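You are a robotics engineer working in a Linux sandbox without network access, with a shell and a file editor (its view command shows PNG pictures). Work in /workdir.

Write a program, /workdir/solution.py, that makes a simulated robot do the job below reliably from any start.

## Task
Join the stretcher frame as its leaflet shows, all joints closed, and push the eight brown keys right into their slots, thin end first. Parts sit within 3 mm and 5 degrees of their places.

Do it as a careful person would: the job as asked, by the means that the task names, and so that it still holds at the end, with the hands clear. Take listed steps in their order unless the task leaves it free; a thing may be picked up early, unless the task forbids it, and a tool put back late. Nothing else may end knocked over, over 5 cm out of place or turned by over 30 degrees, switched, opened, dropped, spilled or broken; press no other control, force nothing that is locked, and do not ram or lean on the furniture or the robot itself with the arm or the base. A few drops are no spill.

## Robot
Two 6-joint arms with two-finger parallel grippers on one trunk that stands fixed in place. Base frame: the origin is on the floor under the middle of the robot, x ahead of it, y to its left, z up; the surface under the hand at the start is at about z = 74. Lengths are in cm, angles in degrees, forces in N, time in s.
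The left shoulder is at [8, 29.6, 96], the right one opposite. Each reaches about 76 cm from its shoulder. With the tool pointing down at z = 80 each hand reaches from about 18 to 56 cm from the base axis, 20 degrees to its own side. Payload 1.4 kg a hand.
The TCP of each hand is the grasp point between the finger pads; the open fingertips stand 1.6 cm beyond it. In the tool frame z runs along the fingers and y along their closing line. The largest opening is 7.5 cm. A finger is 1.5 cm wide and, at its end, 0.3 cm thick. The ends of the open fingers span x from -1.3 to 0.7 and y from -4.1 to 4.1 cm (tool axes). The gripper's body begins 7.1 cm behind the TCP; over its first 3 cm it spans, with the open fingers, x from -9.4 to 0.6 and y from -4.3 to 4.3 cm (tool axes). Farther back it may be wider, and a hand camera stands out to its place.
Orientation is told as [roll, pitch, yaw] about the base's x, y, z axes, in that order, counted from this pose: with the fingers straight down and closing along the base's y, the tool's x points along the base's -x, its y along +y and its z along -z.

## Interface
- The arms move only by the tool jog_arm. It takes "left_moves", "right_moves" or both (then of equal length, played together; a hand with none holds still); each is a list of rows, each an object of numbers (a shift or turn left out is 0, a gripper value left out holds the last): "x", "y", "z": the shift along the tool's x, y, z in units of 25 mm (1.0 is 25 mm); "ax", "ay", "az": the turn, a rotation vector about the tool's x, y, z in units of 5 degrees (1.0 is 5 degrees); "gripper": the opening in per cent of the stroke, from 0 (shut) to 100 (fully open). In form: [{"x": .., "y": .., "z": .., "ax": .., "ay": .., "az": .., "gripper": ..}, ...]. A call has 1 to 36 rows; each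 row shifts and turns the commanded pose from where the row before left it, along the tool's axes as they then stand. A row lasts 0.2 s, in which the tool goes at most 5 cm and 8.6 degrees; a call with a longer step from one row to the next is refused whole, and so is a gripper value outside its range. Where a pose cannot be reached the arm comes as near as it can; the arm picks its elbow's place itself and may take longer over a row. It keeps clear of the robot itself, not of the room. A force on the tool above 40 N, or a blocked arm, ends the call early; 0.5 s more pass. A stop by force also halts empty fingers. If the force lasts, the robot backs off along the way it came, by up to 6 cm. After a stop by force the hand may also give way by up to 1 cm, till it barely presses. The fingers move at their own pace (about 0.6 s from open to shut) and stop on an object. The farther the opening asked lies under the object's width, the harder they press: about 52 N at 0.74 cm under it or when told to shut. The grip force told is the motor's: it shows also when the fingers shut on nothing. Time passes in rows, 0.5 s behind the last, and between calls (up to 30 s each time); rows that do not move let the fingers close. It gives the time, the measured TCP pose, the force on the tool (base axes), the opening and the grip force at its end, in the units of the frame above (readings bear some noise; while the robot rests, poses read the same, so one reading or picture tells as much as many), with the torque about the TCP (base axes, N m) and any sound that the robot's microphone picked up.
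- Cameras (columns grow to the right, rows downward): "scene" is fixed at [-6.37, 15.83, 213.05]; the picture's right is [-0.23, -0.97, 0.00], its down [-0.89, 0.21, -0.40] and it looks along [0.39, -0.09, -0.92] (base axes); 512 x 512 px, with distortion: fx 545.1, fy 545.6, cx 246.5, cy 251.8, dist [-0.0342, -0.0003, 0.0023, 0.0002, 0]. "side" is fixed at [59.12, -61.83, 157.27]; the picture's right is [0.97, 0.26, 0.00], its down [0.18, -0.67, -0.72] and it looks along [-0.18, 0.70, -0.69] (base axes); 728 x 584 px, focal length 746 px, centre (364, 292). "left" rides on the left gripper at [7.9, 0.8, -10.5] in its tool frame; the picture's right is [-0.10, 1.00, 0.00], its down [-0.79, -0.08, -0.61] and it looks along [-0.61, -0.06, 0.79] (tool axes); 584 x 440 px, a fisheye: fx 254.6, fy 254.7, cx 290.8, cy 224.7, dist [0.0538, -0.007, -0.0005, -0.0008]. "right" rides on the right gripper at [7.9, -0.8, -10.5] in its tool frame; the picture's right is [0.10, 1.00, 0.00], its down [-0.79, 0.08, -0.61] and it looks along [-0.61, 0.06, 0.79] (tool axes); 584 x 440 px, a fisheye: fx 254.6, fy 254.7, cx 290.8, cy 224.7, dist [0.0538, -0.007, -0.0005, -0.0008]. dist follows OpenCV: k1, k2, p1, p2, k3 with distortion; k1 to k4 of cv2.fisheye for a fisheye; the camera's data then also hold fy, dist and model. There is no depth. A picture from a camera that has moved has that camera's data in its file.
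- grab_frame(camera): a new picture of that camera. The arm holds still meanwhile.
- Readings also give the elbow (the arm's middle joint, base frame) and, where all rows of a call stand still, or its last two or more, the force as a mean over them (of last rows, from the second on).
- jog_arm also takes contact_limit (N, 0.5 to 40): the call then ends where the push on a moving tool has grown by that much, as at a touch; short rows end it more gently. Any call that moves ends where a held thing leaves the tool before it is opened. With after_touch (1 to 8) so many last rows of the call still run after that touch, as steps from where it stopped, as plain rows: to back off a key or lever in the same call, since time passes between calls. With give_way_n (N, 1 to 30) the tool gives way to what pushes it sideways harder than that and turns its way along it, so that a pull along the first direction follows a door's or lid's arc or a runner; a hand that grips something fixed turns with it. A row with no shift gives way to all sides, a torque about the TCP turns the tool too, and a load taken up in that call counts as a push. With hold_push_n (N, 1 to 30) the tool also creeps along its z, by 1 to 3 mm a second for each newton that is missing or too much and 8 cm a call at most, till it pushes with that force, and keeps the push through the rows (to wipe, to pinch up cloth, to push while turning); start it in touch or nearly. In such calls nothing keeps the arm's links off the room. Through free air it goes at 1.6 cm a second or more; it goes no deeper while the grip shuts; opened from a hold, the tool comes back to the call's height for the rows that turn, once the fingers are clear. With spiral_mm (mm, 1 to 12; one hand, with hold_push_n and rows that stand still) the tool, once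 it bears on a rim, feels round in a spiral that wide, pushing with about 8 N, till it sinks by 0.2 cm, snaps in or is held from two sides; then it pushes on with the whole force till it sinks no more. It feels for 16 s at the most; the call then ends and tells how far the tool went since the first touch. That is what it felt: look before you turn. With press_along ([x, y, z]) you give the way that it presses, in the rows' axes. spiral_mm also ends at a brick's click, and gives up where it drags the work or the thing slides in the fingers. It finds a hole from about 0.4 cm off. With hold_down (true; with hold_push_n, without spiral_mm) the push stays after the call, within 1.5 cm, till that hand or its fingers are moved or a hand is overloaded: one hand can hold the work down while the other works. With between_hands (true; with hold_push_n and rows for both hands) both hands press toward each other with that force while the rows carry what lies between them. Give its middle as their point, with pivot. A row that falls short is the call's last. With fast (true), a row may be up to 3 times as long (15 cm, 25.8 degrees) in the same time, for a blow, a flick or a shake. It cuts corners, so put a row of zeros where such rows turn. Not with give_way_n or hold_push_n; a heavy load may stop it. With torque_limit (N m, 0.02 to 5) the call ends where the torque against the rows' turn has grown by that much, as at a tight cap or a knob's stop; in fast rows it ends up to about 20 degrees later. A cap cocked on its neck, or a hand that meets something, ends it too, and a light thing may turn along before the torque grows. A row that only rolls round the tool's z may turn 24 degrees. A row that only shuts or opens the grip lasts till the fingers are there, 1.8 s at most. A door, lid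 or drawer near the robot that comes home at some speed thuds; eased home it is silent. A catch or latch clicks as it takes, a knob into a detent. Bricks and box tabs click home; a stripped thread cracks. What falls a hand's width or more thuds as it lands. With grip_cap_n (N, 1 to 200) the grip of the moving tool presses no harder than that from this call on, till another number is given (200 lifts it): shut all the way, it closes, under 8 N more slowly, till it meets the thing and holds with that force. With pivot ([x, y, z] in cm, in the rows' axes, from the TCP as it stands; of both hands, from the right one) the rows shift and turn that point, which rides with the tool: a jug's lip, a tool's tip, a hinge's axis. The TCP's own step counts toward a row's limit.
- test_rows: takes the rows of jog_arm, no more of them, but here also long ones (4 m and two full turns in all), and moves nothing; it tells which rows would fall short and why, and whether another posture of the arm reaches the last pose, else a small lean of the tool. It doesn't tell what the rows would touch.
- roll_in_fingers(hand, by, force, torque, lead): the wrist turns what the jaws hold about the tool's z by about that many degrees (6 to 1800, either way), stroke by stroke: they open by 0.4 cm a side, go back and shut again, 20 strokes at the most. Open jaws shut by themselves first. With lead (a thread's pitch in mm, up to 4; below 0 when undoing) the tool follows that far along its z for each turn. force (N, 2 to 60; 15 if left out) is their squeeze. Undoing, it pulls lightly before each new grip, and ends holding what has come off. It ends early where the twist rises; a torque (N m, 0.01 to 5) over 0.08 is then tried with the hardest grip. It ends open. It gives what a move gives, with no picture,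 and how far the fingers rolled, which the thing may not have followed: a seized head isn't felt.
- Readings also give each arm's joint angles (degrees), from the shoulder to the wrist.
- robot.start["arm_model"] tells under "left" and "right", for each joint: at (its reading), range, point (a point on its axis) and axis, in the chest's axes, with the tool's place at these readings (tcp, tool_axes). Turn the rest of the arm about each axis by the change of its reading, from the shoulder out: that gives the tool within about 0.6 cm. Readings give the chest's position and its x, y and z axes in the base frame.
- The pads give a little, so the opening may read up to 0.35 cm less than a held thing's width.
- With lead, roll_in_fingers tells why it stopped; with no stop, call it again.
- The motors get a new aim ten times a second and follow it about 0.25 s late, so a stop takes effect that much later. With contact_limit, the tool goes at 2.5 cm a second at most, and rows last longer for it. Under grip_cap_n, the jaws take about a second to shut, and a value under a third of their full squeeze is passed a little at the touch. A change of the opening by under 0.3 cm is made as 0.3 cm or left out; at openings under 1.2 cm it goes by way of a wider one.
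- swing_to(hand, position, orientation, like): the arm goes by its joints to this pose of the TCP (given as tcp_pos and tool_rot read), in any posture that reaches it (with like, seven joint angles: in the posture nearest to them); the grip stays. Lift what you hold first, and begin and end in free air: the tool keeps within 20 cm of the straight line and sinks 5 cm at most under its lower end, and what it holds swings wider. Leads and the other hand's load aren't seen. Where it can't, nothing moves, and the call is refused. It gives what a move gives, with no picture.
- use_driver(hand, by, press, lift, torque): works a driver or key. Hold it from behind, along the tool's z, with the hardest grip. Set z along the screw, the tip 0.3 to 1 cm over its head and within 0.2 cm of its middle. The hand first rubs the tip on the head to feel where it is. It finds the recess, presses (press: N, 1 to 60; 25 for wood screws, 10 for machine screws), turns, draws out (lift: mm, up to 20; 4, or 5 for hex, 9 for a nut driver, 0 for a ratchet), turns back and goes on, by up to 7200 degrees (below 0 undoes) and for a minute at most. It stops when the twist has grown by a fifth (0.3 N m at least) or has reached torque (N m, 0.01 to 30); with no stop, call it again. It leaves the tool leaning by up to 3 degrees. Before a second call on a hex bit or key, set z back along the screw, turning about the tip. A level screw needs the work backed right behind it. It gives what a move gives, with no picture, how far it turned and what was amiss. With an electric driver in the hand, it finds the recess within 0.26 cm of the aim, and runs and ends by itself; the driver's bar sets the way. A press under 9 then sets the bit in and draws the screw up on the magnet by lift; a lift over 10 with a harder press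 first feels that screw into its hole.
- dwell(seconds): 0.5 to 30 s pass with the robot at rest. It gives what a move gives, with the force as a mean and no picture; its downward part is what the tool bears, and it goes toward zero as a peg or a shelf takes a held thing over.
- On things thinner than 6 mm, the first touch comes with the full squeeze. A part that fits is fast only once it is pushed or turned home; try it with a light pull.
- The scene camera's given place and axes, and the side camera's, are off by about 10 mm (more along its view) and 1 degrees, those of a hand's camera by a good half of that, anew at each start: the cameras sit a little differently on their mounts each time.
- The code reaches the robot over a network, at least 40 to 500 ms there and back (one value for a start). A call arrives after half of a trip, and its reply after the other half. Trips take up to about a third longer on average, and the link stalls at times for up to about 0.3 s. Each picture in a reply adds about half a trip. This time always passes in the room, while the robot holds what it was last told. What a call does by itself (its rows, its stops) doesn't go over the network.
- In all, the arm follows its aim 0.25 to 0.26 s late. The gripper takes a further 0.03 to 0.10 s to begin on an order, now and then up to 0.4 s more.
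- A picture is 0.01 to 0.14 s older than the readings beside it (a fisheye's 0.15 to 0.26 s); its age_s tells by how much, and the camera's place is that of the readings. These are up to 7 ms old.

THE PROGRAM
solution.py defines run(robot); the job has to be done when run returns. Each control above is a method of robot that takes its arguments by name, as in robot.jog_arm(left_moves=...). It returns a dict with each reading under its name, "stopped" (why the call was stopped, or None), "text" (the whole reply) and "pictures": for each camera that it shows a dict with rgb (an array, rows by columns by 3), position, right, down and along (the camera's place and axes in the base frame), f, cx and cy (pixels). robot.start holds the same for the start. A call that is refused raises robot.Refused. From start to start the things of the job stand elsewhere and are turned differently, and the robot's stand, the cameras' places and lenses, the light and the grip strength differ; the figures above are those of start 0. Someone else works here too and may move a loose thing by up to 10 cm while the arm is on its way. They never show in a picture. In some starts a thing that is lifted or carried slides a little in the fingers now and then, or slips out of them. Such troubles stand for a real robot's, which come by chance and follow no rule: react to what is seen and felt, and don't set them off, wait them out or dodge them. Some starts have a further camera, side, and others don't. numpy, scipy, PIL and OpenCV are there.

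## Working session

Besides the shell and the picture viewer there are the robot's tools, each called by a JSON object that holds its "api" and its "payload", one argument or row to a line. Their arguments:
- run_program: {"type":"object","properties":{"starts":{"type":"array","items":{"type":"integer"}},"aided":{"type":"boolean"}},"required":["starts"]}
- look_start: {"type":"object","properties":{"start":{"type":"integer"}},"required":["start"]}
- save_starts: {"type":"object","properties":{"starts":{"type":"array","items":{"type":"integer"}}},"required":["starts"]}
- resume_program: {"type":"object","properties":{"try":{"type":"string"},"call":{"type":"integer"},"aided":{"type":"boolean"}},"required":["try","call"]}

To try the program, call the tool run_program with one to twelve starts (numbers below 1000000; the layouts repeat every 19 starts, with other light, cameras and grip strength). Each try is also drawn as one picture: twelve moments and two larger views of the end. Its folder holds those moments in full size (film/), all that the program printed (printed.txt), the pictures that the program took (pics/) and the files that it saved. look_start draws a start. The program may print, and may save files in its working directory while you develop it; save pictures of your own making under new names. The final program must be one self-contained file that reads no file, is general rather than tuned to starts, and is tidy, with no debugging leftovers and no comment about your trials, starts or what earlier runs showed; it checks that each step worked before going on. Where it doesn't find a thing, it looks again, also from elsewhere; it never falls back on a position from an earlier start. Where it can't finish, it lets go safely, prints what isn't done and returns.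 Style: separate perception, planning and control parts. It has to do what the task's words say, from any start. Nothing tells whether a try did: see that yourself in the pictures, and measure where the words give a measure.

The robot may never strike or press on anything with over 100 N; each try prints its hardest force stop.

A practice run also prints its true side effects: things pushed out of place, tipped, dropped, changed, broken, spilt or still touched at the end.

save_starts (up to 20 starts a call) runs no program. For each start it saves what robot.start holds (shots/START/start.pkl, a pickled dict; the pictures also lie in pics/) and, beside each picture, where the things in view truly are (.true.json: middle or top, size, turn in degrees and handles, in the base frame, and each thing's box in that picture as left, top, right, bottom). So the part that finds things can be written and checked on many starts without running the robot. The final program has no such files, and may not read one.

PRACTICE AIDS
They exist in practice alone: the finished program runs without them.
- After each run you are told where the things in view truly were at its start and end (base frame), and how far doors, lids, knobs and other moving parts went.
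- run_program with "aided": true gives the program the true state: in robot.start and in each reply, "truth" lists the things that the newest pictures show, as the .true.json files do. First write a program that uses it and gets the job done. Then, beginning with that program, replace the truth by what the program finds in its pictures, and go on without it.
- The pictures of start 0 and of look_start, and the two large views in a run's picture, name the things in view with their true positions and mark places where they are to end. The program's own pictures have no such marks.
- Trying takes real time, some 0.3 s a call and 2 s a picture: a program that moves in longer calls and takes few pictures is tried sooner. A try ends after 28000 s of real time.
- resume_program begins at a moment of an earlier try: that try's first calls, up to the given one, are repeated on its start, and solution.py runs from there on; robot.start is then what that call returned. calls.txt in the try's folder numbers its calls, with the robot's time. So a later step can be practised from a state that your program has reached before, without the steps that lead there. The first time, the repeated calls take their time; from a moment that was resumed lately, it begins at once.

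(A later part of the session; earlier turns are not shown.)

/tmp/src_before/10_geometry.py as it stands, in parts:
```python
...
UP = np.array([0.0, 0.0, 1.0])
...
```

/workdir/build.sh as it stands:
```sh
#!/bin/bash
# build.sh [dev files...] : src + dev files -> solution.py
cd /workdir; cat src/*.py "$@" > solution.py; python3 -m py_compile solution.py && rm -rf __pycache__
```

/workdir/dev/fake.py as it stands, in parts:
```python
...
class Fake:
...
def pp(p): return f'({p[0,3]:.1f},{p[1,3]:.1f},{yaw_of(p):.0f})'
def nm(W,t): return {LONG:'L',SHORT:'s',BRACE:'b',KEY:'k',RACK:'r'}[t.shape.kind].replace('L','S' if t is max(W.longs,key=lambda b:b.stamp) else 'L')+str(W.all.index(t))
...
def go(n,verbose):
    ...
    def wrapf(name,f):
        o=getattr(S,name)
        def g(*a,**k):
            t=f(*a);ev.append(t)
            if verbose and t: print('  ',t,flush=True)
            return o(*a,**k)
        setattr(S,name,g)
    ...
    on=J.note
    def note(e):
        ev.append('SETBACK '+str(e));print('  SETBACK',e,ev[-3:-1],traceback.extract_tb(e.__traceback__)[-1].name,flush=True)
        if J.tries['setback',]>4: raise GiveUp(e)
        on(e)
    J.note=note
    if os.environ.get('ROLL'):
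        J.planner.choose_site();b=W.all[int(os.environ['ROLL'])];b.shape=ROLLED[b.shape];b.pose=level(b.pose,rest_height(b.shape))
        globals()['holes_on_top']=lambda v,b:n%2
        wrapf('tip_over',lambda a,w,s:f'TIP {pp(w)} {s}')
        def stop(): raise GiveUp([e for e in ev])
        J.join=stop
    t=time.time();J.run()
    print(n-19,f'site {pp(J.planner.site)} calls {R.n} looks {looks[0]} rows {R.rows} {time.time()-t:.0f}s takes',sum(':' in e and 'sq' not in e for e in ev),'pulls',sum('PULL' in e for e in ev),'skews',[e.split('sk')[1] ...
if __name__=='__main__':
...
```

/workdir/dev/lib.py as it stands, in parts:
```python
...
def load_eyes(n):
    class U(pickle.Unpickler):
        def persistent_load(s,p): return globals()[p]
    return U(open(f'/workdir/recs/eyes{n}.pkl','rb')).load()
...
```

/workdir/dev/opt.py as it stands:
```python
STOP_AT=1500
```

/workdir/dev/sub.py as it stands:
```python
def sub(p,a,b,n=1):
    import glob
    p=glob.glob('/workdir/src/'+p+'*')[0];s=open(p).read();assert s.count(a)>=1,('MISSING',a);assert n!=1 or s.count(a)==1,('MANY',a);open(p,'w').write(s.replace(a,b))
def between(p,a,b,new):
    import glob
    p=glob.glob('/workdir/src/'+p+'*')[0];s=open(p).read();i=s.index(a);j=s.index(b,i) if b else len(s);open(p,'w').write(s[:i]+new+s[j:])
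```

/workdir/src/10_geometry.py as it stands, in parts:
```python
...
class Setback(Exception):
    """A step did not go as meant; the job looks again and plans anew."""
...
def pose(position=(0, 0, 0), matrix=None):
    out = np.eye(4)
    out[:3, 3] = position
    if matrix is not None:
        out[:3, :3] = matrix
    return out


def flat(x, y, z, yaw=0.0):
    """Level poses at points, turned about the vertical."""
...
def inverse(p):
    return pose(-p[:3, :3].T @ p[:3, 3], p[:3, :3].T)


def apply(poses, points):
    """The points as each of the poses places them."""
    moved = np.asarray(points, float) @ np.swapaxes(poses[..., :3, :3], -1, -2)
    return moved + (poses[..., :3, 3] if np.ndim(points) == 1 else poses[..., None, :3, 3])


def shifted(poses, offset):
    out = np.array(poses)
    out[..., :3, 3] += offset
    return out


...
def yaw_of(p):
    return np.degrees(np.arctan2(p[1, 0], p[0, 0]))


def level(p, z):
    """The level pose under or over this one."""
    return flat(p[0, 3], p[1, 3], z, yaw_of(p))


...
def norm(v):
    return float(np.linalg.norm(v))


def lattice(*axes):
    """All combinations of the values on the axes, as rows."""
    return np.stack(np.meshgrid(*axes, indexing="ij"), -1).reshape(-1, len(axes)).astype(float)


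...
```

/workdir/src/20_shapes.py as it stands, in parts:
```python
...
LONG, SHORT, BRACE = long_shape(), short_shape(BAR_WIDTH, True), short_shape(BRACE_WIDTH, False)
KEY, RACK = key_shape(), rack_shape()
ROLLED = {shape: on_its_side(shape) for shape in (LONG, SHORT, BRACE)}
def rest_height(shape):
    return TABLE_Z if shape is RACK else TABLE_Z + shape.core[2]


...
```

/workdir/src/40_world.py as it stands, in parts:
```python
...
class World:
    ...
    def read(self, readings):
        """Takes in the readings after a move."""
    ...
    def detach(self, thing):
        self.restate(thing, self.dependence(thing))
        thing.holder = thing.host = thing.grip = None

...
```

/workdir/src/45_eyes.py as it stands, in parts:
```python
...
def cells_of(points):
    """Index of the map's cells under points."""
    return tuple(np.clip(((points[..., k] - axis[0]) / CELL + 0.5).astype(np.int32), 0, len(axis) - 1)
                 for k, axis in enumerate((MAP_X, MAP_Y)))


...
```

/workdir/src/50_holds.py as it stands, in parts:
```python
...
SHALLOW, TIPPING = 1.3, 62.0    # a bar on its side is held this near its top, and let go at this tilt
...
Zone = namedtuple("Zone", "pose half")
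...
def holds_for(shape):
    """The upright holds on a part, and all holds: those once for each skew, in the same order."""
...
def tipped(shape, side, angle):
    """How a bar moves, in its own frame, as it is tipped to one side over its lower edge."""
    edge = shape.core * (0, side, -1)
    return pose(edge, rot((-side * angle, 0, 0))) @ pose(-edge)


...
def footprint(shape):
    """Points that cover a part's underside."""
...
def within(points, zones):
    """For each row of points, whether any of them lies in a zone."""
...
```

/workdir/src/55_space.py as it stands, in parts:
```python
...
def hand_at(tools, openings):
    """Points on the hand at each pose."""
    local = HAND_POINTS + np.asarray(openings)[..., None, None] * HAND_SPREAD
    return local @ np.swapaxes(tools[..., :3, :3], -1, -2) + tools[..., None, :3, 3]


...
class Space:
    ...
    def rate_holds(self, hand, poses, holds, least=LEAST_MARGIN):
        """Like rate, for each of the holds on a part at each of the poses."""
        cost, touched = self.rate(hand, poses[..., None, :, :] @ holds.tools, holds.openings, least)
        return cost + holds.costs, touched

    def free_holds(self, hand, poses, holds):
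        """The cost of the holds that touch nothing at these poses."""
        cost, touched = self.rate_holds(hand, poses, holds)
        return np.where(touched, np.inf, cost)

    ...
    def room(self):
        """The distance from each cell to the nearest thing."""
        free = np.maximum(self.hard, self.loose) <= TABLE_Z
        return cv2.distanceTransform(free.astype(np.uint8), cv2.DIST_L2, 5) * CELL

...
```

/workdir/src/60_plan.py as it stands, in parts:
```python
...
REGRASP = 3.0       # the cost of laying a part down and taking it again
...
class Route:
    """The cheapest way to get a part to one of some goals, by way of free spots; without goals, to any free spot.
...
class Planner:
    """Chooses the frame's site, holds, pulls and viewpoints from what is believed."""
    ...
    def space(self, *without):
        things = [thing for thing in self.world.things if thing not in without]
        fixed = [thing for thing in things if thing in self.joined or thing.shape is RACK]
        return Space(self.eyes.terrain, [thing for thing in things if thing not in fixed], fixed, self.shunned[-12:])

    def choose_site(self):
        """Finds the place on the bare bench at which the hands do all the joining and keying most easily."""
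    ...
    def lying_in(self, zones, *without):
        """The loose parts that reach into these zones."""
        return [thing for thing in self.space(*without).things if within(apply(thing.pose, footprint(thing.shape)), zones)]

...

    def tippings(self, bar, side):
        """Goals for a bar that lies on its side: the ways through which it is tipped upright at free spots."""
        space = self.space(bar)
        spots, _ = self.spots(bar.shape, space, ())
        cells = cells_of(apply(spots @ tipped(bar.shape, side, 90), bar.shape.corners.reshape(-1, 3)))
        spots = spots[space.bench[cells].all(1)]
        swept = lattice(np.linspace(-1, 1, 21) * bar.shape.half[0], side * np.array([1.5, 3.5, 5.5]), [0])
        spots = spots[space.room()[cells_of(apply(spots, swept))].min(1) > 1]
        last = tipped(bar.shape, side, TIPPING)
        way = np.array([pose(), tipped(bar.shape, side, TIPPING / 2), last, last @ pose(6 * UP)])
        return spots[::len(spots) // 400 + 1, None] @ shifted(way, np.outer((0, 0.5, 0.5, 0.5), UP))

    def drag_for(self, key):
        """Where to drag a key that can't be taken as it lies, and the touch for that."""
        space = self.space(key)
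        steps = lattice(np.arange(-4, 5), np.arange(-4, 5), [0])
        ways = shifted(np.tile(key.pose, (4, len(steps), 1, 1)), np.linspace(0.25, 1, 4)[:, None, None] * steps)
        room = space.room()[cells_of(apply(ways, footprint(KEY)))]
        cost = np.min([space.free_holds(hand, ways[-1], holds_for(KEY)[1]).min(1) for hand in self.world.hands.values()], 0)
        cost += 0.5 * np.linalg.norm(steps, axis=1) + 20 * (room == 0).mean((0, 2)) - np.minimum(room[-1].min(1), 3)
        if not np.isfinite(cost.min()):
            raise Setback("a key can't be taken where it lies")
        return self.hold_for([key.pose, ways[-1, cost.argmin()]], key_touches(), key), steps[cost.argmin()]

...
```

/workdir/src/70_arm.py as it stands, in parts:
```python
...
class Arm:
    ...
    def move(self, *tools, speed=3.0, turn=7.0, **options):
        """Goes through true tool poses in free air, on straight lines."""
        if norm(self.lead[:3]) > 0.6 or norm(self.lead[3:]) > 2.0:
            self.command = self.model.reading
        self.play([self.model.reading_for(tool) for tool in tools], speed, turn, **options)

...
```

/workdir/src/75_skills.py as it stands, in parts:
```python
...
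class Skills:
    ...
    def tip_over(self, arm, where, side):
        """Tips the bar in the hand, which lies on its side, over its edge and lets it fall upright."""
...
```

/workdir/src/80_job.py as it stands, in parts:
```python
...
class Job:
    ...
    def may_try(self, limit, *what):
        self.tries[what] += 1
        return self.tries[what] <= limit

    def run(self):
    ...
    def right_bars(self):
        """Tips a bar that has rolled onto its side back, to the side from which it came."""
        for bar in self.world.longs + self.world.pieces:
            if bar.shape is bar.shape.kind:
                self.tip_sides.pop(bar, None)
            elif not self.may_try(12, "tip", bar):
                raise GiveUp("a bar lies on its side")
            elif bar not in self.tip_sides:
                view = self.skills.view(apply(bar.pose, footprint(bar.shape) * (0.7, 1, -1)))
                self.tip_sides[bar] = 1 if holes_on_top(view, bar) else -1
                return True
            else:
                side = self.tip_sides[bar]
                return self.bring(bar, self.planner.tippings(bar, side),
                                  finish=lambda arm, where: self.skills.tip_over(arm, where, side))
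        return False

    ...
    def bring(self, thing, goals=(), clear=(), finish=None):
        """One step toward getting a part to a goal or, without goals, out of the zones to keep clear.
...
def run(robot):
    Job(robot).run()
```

```bash
cd /workdir/dev && sed -i "s/globals()\['holes_on_top'\]=/sys.modules['lib'].holes_on_top=/" fake.py; for r in 1 3 5; do ROLL=$r python3 fake.py 0 1 5 7 13 16 2>&1 | grep -v "^Not done\|site (" | cut -c1-230 | tail -8; done
```

```text
  SETBACK a part lies out of reach ['SETBACK a part lies out of reach', 'SETBACK a part lies out of reach'] pull_for
  SETBACK a part lies out of reach ['SETBACK a part lies out of reach', 'SETBACK a part lies out of reach'] pull_for
Stopped: a part lies out of reach
Stopped: ['l:L1(45.4,15.8,-112) at0 p0 sk0', 'TIP (53.4,12.5,-120) -1']
Stopped: ['l:L1(30.1,-2.1,-91) at0 p0 sk0', '>(27.8,17.1,-90)', 'l:L1(27.9,17.0,-90) at-0 p12 sk0', 'TIP (41.8,-4.4,-120) -1']
Stopped: ['l:S1(64.5,-0.3,-81) at-4 p35 sk21', '>(53.8,-2.7,-30)', 'l:S1(53.8,-2.7,-30) at-3 p24 sk0', 'TIP (53.8,31.1,-30) -1']
Stopped: ['r:PULL S1(66.3,-15.2,-90) at-12 p-15 sk42 7.0', 'r:S1(63.1,-15.7,-72) at3 p-12 sk21', '>(57.5,-17.5,180)', 'r:S1(57.5,-17.8,-180) at3 p-45 sk0', 'TIP (63.1,-2.1,-120) -1']
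Stopped: ['r:L1(42.4,-5.7,87) at0 p12 sk0', 'TIP (47.1,-10.1,60) 1']
Stopped: ['l:s3(47.8,47.5,-122) at-0 p0 sk0', 'TIP (41.9,53.6,150) 1']
Stopped: ['l:s3(49.6,55.5,-4) at0 p12 sk0', 'TIP (42.2,55.5,-30) -1']
Stopped: ['l:b3(52.3,3.7,-128) at0 p0 sk0', 'TIP (44.6,4.8,-60) -1']
Stopped: ['l:s3(52.6,12.5,-115) at0 p0 sk0', 'TIP (48.2,37.2,-60) -1']
Stopped: ['r:s3(44.4,-0.5,-61) at0 p0 sk0', 'TIP (49.1,-8.3,-60) -1']
Stopped: ['l:s3(55.5,20.9,109) at-0 p-12 sk0', 'TIP (55.5,23.6,150) 1']
Stopped: ['l:s5(49.7,10.2,86) at0 p0 sk0', 'TIP (44.6,4.5,60) 1']
Stopped: ['l:PULL s5(74.2,50.7,-97) at8 p0 sk42 4.5', 'l:s5(73.0,51.1,-119) at5 p-45 sk15', '>(50.6,0.3,-150)', 'l:s5(50.7,0.1,-150) at0 p-12 sk0', 'TIP (42.2,37.1,-60) -1']
Stopped: ['l:s5(54.3,20.7,3) at0 p12 sk0', 'TIP (53.0,23.2,-30) -1']
Stopped: ['l:s5(39.7,47.8,35) at0 p0 sk0', 'TIP (45.4,21.9,-60) -1']
Stopped: ['l:s5(49.3,33.6,-101) at0 p0 sk0', 'TIP (49.1,31.6,-30) -1']
Stopped: ['r:s5(53.9,-12.3,-114) at5 p-12 sk0', 'TIP (55.5,-10.1,180) 1']
```

```bash
cd /workdir/dev && python3 - <<'E'
p='fake.py';s=open(p).read()
s=s.replace("    t=time.time();J.run()","""    if os.environ.get('DROP'):
        cnt=[int(os.environ['DROP'])];oc=S.carry;kind=os.environ.get('KIND','bar')
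        sys.modules['lib'].holes_on_top=lambda v,b:n%2
        wrapf('tip_over',lambda a,w,s:f'TIP {pp(w)} {s}')
        def dg(k,g,st): R.mode=None;R.thing=None;print('  DRAG',pp(k.pose),st,flush=True);return 'DRAG'
        wrapf('drag',dg)
        def carry(arm,path):
            b=arm.load
            if (b.shape is KEY)==(kind=='key'):
                cnt[0]-=1
                if cnt[0]<=0 and cnt[0]>-50:
                    for i in np.random.default_rng(n).permutation(len(path)) if kind!='key' else range(len(path)-1,0,-1):
                        sh=ROLLED.get(b.shape,KEY);w=level(path[i]@b.grip,rest_height(sh));sp=J.planner.space(b);c=cells_of(apply(w,footprint(sh)))
                        rm=sp.room()[c].min()
                        if rm>0 and (kind!='key' or rm<.6):
                            arm.move(*path[:i+1]);W.detach(b);b.shape=sh;b.pose=w;cnt[0]=-99;print('  DROPPED',nm(W,b),pp(w),flush=True);raise Setback('dropped')
            oc(arm,path)
        S.carry=carry
    t=time.time();J.run()""")
s=s.replace("print('  SETBACK',e,ev[-3:-1]","str(e)=='dropped' or print('  SETBACK',e,ev[-3:-1]")
s=s.replace("""'skews',[e.split('sk')[1] for e in ev if ' sk' in e and 'sk0' not in e and 'PULL' not in e]""","""'tips',sum('TIP' in e for e in ev)""")
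open(p,'w').write(s)
E
cat > all.sh <<'E'
cd /workdir/dev; (OMP_NUM_THREADS=1 timeout 560 python3 fake.py 0 1 2 3 4 5 6 7 8 9 > /tmp/a.txt 2>&1 & OMP_NUM_THREADS=1 timeout 560 python3 fake.py 10 11 12 13 14 15 16 17 18 > /tmp/b.txt 2>&1; wait); cat /tmp/a.txt /tmp/b.txt | sed 's/ site.*takes/ takes/' | cut -c1-170 | uniq | awk '/^  DROPPED|^  DRAG/{printf "%s",$0;next}{print}'
E
DROP=1 bash all.sh
```

```text
  DROPPED L1 (28.9,22.3,-89)  SETBACK a part lies out of reach ['l:L1(30.6,16.1,-87) at0 p0 sk0', 'SETBACK dropped'] pull_for
  SETBACK a part lies out of reach ['SETBACK dropped', 'SETBACK a part lies out of reach'] pull_for
  SETBACK a part lies out of reach ['SETBACK a part lies out of reach', 'SETBACK a part lies out of reach'] pull_for
Stopped: a part lies out of reach
Not done: the frame is not joined, and the keys are not in.
0 takes 1 pulls 0 tips 0
  DROPPED L1 (42.9,17.4,-112)1 takes 30 pulls 1 tips 1
  DROPPED L2 (34.2,1.6,-90)2 takes 24 pulls 0 tips 1
  DROPPED L1 (24.9,7.0,-92)  SETBACK a part lies out of reach ['l:L1(25.2,5.7,-92) at0 p0 sk0', 'SETBACK dropped'] pull_for
  SETBACK a part lies out of reach ['SETBACK dropped', 'SETBACK a part lies out of reach'] pull_for
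  SETBACK a part lies out of reach ['SETBACK a part lies out of reach', 'SETBACK a part lies out of reach'] pull_for
Stopped: a part lies out of reach
Not done: the frame is not joined, and the keys are not in.
3 takes 1 pulls 0 tips 0
  DROPPED L2 (30.7,13.7,-92)  SETBACK a part lies out of reach ['l:L2(31.1,10.9,-92) at0 p0 sk0', 'SETBACK dropped'] pull_for
  SETBACK a part lies out of reach ['SETBACK dropped', 'SETBACK a part lies out of reach'] pull_for
  SETBACK a part lies out of reach ['SETBACK a part lies out of reach', 'SETBACK a part lies out of reach'] pull_for
Stopped: a part lies out of reach
Not done: the frame is not joined, and the keys are not in.
4 takes 1 pulls 0 tips 0
  DROPPED L1 (28.9,6.7,-91)5 takes 32 pulls 2 tips 1
  DROPPED s4 (41.6,46.5,-10)6 takes 29 pulls 0 tips 1
  DROPPED L2 (30.8,17.4,-88)7 takes 31 pulls 0 tips 1
  DROPPED L2 (33.8,4.7,-89)8 takes 25 pulls 0 tips 1
  DROPPED L2 (28.4,24.7,-89)  SETBACK a part lies out of reach ['l:L2(30.9,18.1,-87) at0 p0 sk0', 'SETBACK dropped'] pull_for
  SETBACK a part lies out of reach ['SETBACK dropped', 'SETBACK a part lies out of reach'] pull_for
  SETBACK a part lies out of reach ['SETBACK a part lies out of reach', 'SETBACK a part lies out of reach'] pull_for
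Stopped: a part lies out of reach
Not done: the frame is not joined, and the keys are not in.
9 takes 1 pulls 0 tips 0
  DROPPED L2 (43.1,13.6,-101)10 takes 29 pulls 0 tips 1
  DROPPED s3 (46.6,19.8,9)11 takes 29 pulls 0 tips 1
  DROPPED L2 (25.3,20.2,-90)12 takes 28 pulls 0 tips 1
  DROPPED L2 (33.3,1.9,-90)13 takes 25 pulls 1 tips 1
  DROPPED L1 (28.4,21.2,-89)14 takes 29 pulls 0 tips 1
  DROPPED s4 (36.0,36.0,-54)15 takes 28 pulls 1 tips 1
  DROPPED L1 (34.2,-6.4,-101)16 takes 27 pulls 1 tips 1
  DROPPED s3 (41.7,32.0,180)17 takes 29 pulls 0 tips 1
  DROPPED L2 (35.5,-3.9,-90)  SETBACK a part lies out of reach ['l:L2(35.5,-3.9,-90) at0 p0 sk0', 'SETBACK dropped'] pull_for
  SETBACK a part lies out of reach ['SETBACK dropped', 'SETBACK a part lies out of reach'] pull_for
  SETBACK a part lies out of reach ['SETBACK a part lies out of reach', 'SETBACK a part lies out of reach'] pull_for
Stopped: a part lies out of reach
Not done: the frame is not joined, and the keys are not in.
18 takes 1 pulls 0 tips 0
```

```bash
cd /workdir && cat > /tmp/e2.py <<'E'
exec(open('/workdir/dev/sub.py').read())
between('60','    def tippings','    def drag_for','''    def tipping_for(self, bar, side):
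        """The poses through which a bar that lies on its side is best tipped upright, and the zones to clear for it."""
        loose = self.space(bar).things
        space = self.space(bar, *loose)
        spots, _ = self.spots(bar.shape, space, ())
        swept = lattice(np.linspace(-1, 1, 21) * bar.shape.half[0], side * np.array([1.5, 3.5, 5.5]), [0])
        cells = cells_of(apply(spots, swept))
        spots = spots[(space.bench[cells] & (space.room()[cells] > 0.5)).all(1)]
        zones = [Zone(pose((0, side * 1.5, 0)), bar.shape.half[:2] + (0.8, 3.5)), Zone(pose((0, side * 5, 0)), (11, 6))]
        cost = 0.05 * np.linalg.norm(spots[:, :2, 3] - bar.pose[:2, 3], axis=1)
        for thing in loose:
            cost += 2 * REGRASP * within(apply(np.linalg.inv(spots) @ thing.pose, footprint(thing.shape)), zones)
        last = tipped(bar.shape, side, TIPPING)
        way = shifted([pose(), tipped(bar.shape, side, TIPPING / 2), last, last @ pose(6 * UP)], np.outer((0, 0.5, 0.5, 0.5), UP))
        chosen = np.argsort(cost)[:900]
        cost = cost[chosen] + np.min([space.free_holds(hand, spots[chosen, None] @ way, holds_for(bar.shape)[0]).max(1).min(1)
                                      for hand in self.world.hands.values()], 0)
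        if not np.isfinite(cost.min(initial=np.inf)):
            raise Setback("no room to tip a bar upright")
        spot = spots[chosen[cost.argmin()]]
        return spot @ way, [Zone(spot @ zone.pose, np.array(zone.half)) for zone in zones]

''')
sub('80','''                return self.bring(bar, self.planner.tippings(bar, side),
                                  finish=lambda arm, where: self.skills.tip_over(arm, where, side))
''','''                way, zones = self.planner.tipping_for(bar, side)
                for blocker in self.planner.lying_in(zones, bar):
                    return self.bring(blocker, clear=zones)
                return self.bring(bar, [way], finish=functools.partial(self.skills.tip_over, side=side))
''')
sub('80','self.may_try(12, "tip", bar)','self.may_try(16, "tip", bar)')
E
python3 /tmp/e2.py; sed -i "s/lambda a,w,s:f'TIP {pp(w)} {s}'/lambda a,w:f'TIP {pp(w)}'/" dev/fake.py; DROP=1 bash dev/all.sh
```

```text
  DROPPED L1 (28.9,22.3,-89)0 takes 31 pulls 0 tips 1
  DROPPED L1 (42.9,17.4,-112)1 takes 30 pulls 1 tips 1
  DROPPED L2 (34.2,1.6,-90)2 takes 24 pulls 0 tips 1
  DROPPED L1 (24.9,7.0,-92)  SETBACK a part lies out of reach ['l:L1(25.2,5.7,-92) at0 p0 sk0', 'SETBACK dropped'] pull_for
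  SETBACK a part lies out of reach ['SETBACK dropped', 'SETBACK a part lies out of reach'] pull_for
  SETBACK a part lies out of reach ['SETBACK a part lies out of reach', 'SETBACK a part lies out of reach'] pull_for
Stopped: a part lies out of reach
Not done: the frame is not joined, and the keys are not in.
3 takes 1 pulls 0 tips 0
  DROPPED L2 (30.7,13.7,-92)4 takes 28 pulls 0 tips 1
  DROPPED L1 (28.9,6.7,-91)5 takes 31 pulls 2 tips 1
  DROPPED s4 (41.6,46.5,-10)6 takes 29 pulls 0 tips 1
  DROPPED L2 (30.8,17.4,-88)7 takes 31 pulls 0 tips 1
  DROPPED L2 (33.8,4.7,-89)8 takes 25 pulls 0 tips 1
  DROPPED L2 (28.4,24.7,-89)9 takes 30 pulls 0 tips 1
  DROPPED L2 (43.1,13.6,-101)10 takes 29 pulls 0 tips 1
  DROPPED s3 (46.6,19.8,9)11 takes 28 pulls 0 tips 1
  DROPPED L2 (25.3,20.2,-90)  SETBACK a part lies out of reach ['l:L2(27.8,24.6,-90) at0 p0 sk0', 'SETBACK dropped'] pull_for
  SETBACK a part lies out of reach ['SETBACK dropped', 'SETBACK a part lies out of reach'] pull_for
  SETBACK a part lies out of reach ['SETBACK a part lies out of reach', 'SETBACK a part lies out of reach'] pull_for
Stopped: a part lies out of reach
Not done: the frame is not joined, and the keys are not in.
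12 takes 1 pulls 0 tips 0
  DROPPED L2 (33.3,1.9,-90)13 takes 25 pulls 1 tips 1
  DROPPED L1 (28.4,21.2,-89)14 takes 29 pulls 0 tips 1
  DROPPED s4 (36.0,36.0,-54)15 takes 29 pulls 1 tips 1
  DROPPED L1 (34.2,-6.4,-101)16 takes 28 pulls 1 tips 1
  DROPPED s3 (41.7,32.0,180)17 takes 32 pulls 0 tips 1
  DROPPED L2 (35.5,-3.9,-90)Stopped: a bar lies on its side
Not done: the frame is not joined, and the keys are not in.
18 takes 16 pulls 0 tips 0
```

```bash
cd /workdir && cat > /tmp/e2.py <<'E'
exec(open('/workdir/dev/sub.py').read())
between('60','        chosen = np.argsort(cost)[:900]','        if not np.isfinite(cost.min(initial','''        chosen, holds = np.argsort(cost)[:900], holds_for(bar.shape)[0]
        cost = cost[chosen] + np.min([(space.free_holds(hand, spots[chosen, None] @ way, holds).max(1)
                                       + np.minimum(space.free_holds(hand, bar.pose, holds), 5 * REGRASP)).min(1)
                                      for hand in self.world.hands.values()], 0)
''')
E
python3 /tmp/e2.py; cd dev; DROP=1 python3 fake.py 3 12 18 | cut -c1-150; DROP=3 bash all.sh
```

```text
  DROPPED L1 (24.9,7.0,-92)
  SETBACK a part lies out of reach ['l:L1(25.2,5.7,-92) at0 p0 sk0', 'SETBACK dropped'] pull_for
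  SETBACK a part lies out of reach ['SETBACK dropped', 'SETBACK a part lies out of reach'] pull_for
  SETBACK a part lies out of reach ['SETBACK a part lies out of reach', 'SETBACK a part lies out of reach'] pull_for
  SETBACK a part lies out of reach ['SETBACK a part lies out of reach', 'SETBACK a part lies out of reach'] pull_for
  SETBACK a part lies out of reach ['SETBACK a part lies out of reach', 'SETBACK a part lies out of reach'] pull_for
Stopped: a part lies out of reach
Not done: the frame is not joined, and the keys are not in.
3 site (45.0,16.0,90) calls 17 looks 10 rows 262 30s takes 1 pulls 0 tips 0
  DROPPED L2 (25.3,20.2,-90)
  SETBACK a part lies out of reach ['l:L2(27.8,24.6,-90) at0 p0 sk0', 'SETBACK dropped'] pull_for
  SETBACK a part lies out of reach ['SETBACK dropped', 'SETBACK a part lies out of reach'] pull_for
  SETBACK a part lies out of reach ['SETBACK a part lies out of reach', 'SETBACK a part lies out of reach'] pull_for
  SETBACK a part lies out of reach ['SETBACK a part lies out of reach', 'SETBACK a part lies out of reach'] pull_for
  SETBACK a part lies out of reach ['SETBACK a part lies out of reach', 'SETBACK a part lies out of reach'] pull_for
Stopped: a part lies out of reach
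Not done: the frame is not joined, and the keys are not in.
12 site (46.5,18.0,90) calls 17 looks 10 rows 209 31s takes 1 pulls 0 tips 0
  DROPPED L2 (35.5,-3.9,-90)
18 site (57.0,-4.0,90) calls 433 looks 210 rows 3738 27s takes 27 pulls 0 tips 1
  DROPPED b4 (37.0,4.3,180)0 takes 30 pulls 0 tips 1
  DROPPED b4 (46.4,21.7,179)1 takes 30 pulls 1 tips 1
  DROPPED S1 (60.9,2.8,89)2 takes 24 pulls 0 tips 1
  DROPPED S2 (52.9,14.7,91)3 takes 24 pulls 0 tips 1
  DROPPED S1 (52.6,20.9,90)4 takes 28 pulls 0 tips 1
  DROPPED s4 (39.0,26.3,-0)5 takes 31 pulls 2 tips 1
  DROPPED b3 (42.6,3.8,9)6 takes 30 pulls 0 tips 1
  DROPPED b4 (60.0,41.0,-19)7 takes 31 pulls 0 tips 1
  DROPPED S1 (55.9,3.7,92)8 takes 25 pulls 0 tips 1
  DROPPED s5 (42.3,2.6,-1)9 takes 29 pulls 0 tips 1
  DROPPED S1 (58.1,6.6,98)10 takes 29 pulls 0 tips 1
  DROPPED S1 (57.5,28.8,91)11 takes 29 pulls 0 tips 1
  DROPPED s5 (31.9,-4.0,60)12 takes 28 pulls 0 tips 1
  DROPPED S1 (53.7,3.0,90)13 takes 25 pulls 1 tips 1
  DROPPED s4 (44.7,30.1,32)14 takes 28 pulls 0 tips 1
  DROPPED S1 (61.3,20.8,90)15 takes 30 pulls 1 tips 1
  DROPPED s5 (52.6,-12.5,-123)16 takes 26 pulls 1 tips 1
  DROPPED b4 (44.4,2.3,-3)17 takes 30 pulls 0 tips 1
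  DROPPED b4 (52.5,-1.2,55)18 takes 25 pulls 0 tips 1
```

```bash
cd /workdir && DROP=5 KIND=key bash dev/all.sh
```

```text
  DROPPED k8 (38.9,11.4,-180)  DRAG (38.9,11.4,-180) [2. 2. 0.]0 takes 29 pulls 0 tips 0
  DROPPED k9 (41.1,-5.2,-133)1 takes 28 pulls 1 tips 0
  DROPPED k8 (52.2,-19.1,-58)  DRAG (52.2,-19.1,-58) [2. 0. 0.]2 takes 23 pulls 0 tips 0
  DROPPED k9 (29.7,-11.5,-140)  DRAG (29.7,-11.5,-140) [-3.  0.  0.]3 takes 22 pulls 0 tips 0
  DROPPED k13 (32.6,-8.9,-127)  DRAG (32.6,-8.9,-127) [-3.  0.  0.]4 takes 26 pulls 0 tips 0
  DROPPED k7 (39.8,-0.8,-172)  DRAG (39.8,-0.8,-172) [1. 2. 0.]5 takes 29 pulls 2 tips 0
  DROPPED k6 (37.7,-6.9,-3)6 takes 29 pulls 0 tips 0
  DROPPED k7 (33.6,-7.3,-110)7 takes 29 pulls 0 tips 0
  DROPPED k6 (35.0,-18.2,90)8 takes 24 pulls 0 tips 0
  DROPPED k10 (38.6,-9.1,-21)9 takes 29 pulls 0 tips 0
  DROPPED k13 (39.9,9.1,-173)  DRAG (39.9,9.1,-173) [2. 2. 0.]10 takes 28 pulls 0 tips 0
  DROPPED k7 (41.9,-10.1,-18)11 takes 28 pulls 0 tips 0
  DROPPED k9 (35.0,-9.9,30)12 takes 26 pulls 0 tips 0
  DROPPED k12 (43.4,16.4,176)13 takes 24 pulls 1 tips 0
  DROPPED k11 (37.7,-13.8,-21)14 takes 28 pulls 0 tips 0
  DROPPED k7 (40.1,-4.0,-132)15 takes 28 pulls 1 tips 0
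  DROPPED k7 (44.2,8.5,176)16 takes 26 pulls 1 tips 0
  DROPPED k6 (41.4,-14.1,-32)17 takes 29 pulls 0 tips 0
  DROPPED k13 (36.0,-30.0,49)18 takes 25 pulls 0 tips 0
```

```bash
cd /workdir/dev && cat > /tmp/t4.py <<'E'
import sys;sys.path.insert(0,'/workdir/dev')
from lib import *
E=load_eyes(22);W=E.world;P=Planner(E);P.choose_site()
b=W.all[1];b.shape=ROLLED[LONG];b.pose=flat(24.9,7,75.6,-92)
way,z=P.tipping_for(b,1);print(way[0][:3,3],yaw_of(way[0]),P.lying_in(z,b))
sp=P.space(b);H=holds_for(b.shape)[0]
for h in W.hands.values():
    c,t=sp.rate_holds(h,b.pose,H);g,tg=sp.rate_holds(h,way,H);print(np.isfinite(c).sum(),np.isfinite(c[90:]).sum(),np.isfinite(g).sum(1),(np.isfinite(c)&np.isfinite(g).all(0)).sum(),np.unique(tg))
R=Route(P,b,[way]);print(len(R.spots),np.isfinite(R.onward).sum(1))
E
python3 /tmp/t4.py
```

```text
Traceback (most recent call last):
  File "/tmp/t4.py", line 5, in <module>
    way,z=P.tipping_for(b,1);print(way[0][:3,3],yaw_of(way[0]),P.lying_in(z,b))
          ~~~~~~~~~~~~~^^^^^
  File "solution", line 1863, in tipping_for
  File "solution", line 1777, in space
  File "solution", line 905, in things
AttributeError: 'Thing' object has no attribute 'host'. Did you mean: 'lost'?
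```

```bash
cd /workdir/dev && sed -i 's/P=Planner(E);P.choose_site()/P=Planner(E);[setattr(t,"host",None) for t in W.all];P.choose_site()/' /tmp/t4.py && python3 /tmp/t4.py
```

```text
[47.8  12.93 75.6 ] 90.0 [<lib.Thing object at 0x7f0e5d3e5810>]
79 46 [112 113  36  55] 4 [ 0  1  2  3  8 16]
53 29 [ 8 34 32 39] 0 [ 0  2 16 64]
68 [980 980]
```

```bash
cd /workdir/dev && cat >> /tmp/t4.py <<'E'
h=W.hands['left'];c,t=sp.rate_holds(h,b.pose,H);g,tg=sp.rate_holds(h,way,H)
for k in np.flatnonzero(np.isfinite(c)&np.isfinite(g).all(0)):
    pts=apply(inverse(way[0]),hand_at(way@H[k].tool,H[k].opening).reshape(-1,3));low=pts[pts[:,2]<2.05];print(k,t[k],tg[:,k],low.min(0),low.max(0))
E
python3 /tmp/t4.py | tail -4; DROP=1 python3 fake.py 3 | head -8 | cut -c1-150
```

```text
90 0 [2 2 2 2] [-0.9  -3.02 -1.16] [ 9.9  12.2   1.88]
126 0 [2 2 2 0] [-3.9  -3.02 -1.16] [ 6.9  12.2   1.88]
162 0 [0 0 2 0] [-5.4  -3.02 -1.16] [ 5.4  12.2   1.88]
163 0 [0 2 2 0] [-5.09 -3.02 -1.16] [ 9.39 16.08  2.02]
   l:L1(25.2,5.7,-92) at0 p0 sk0
  DROPPED L1 (24.9,7.0,-92)
  SETBACK a part lies out of reach ['l:L1(25.2,5.7,-92) at0 p0 sk0', 'SETBACK dropped'] pull_for
  SETBACK a part lies out of reach ['SETBACK dropped', 'SETBACK a part lies out of reach'] pull_for
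  SETBACK a part lies out of reach ['SETBACK a part lies out of reach', 'SETBACK a part lies out of reach'] pull_for
  SETBACK a part lies out of reach ['SETBACK a part lies out of reach', 'SETBACK a part lies out of reach'] pull_for
  SETBACK a part lies out of reach ['SETBACK a part lies out of reach', 'SETBACK a part lies out of reach'] pull_for
Stopped: a part lies out of reach
```

```bash
cd /workdir && sed -i 's/Zone(pose((0, side \* 5, 0)), (11, 6))/Zone(pose((0, side * 6, 0)), (11, 8.5))/' src/60_plan.py && cd dev && (DROP=1 python3 fake.py 3 12 & DROP=1 python3 fake.py 0 18; wait) | cut -c1-150 | uniq; cd ..; echo "STOP_AT=1600" > dev/opt.py && ./build.sh dev/harness.py dev/opt.py && python3 -c "import ast;ast.parse(open('solution.py').read())"
```

```text
  DROPPED L1 (28.9,22.3,-89)
  DROPPED L1 (24.9,7.0,-92)
3 site (45.0,16.0,90) calls 396 looks 199 rows 3249 32s takes 24 pulls 0 tips 1
0 site (50.2,26.0,90) calls 473 looks 239 rows 4061 37s takes 31 pulls 0 tips 1
  DROPPED L2 (25.3,20.2,-90)
  DROPPED L2 (35.5,-3.9,-90)
  SETBACK a part lies out of reach ['l:L2(27.8,24.6,-90) at0 p0 sk0', 'SETBACK dropped'] pull_for
  SETBACK a part lies out of reach ['SETBACK dropped', 'SETBACK a part lies out of reach'] pull_for
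  SETBACK a part lies out of reach ['SETBACK a part lies out of reach', 'SETBACK a part lies out of reach'] pull_for
Stopped: a part lies out of reach
Not done: the frame is not joined, and the keys are not in.
12 site (46.5,18.0,90) calls 17 looks 10 rows 209 35s takes 1 pulls 0 tips 0
18 site (57.0,-4.0,90) calls 433 looks 210 rows 3745 32s takes 27 pulls 0 tips 1
```

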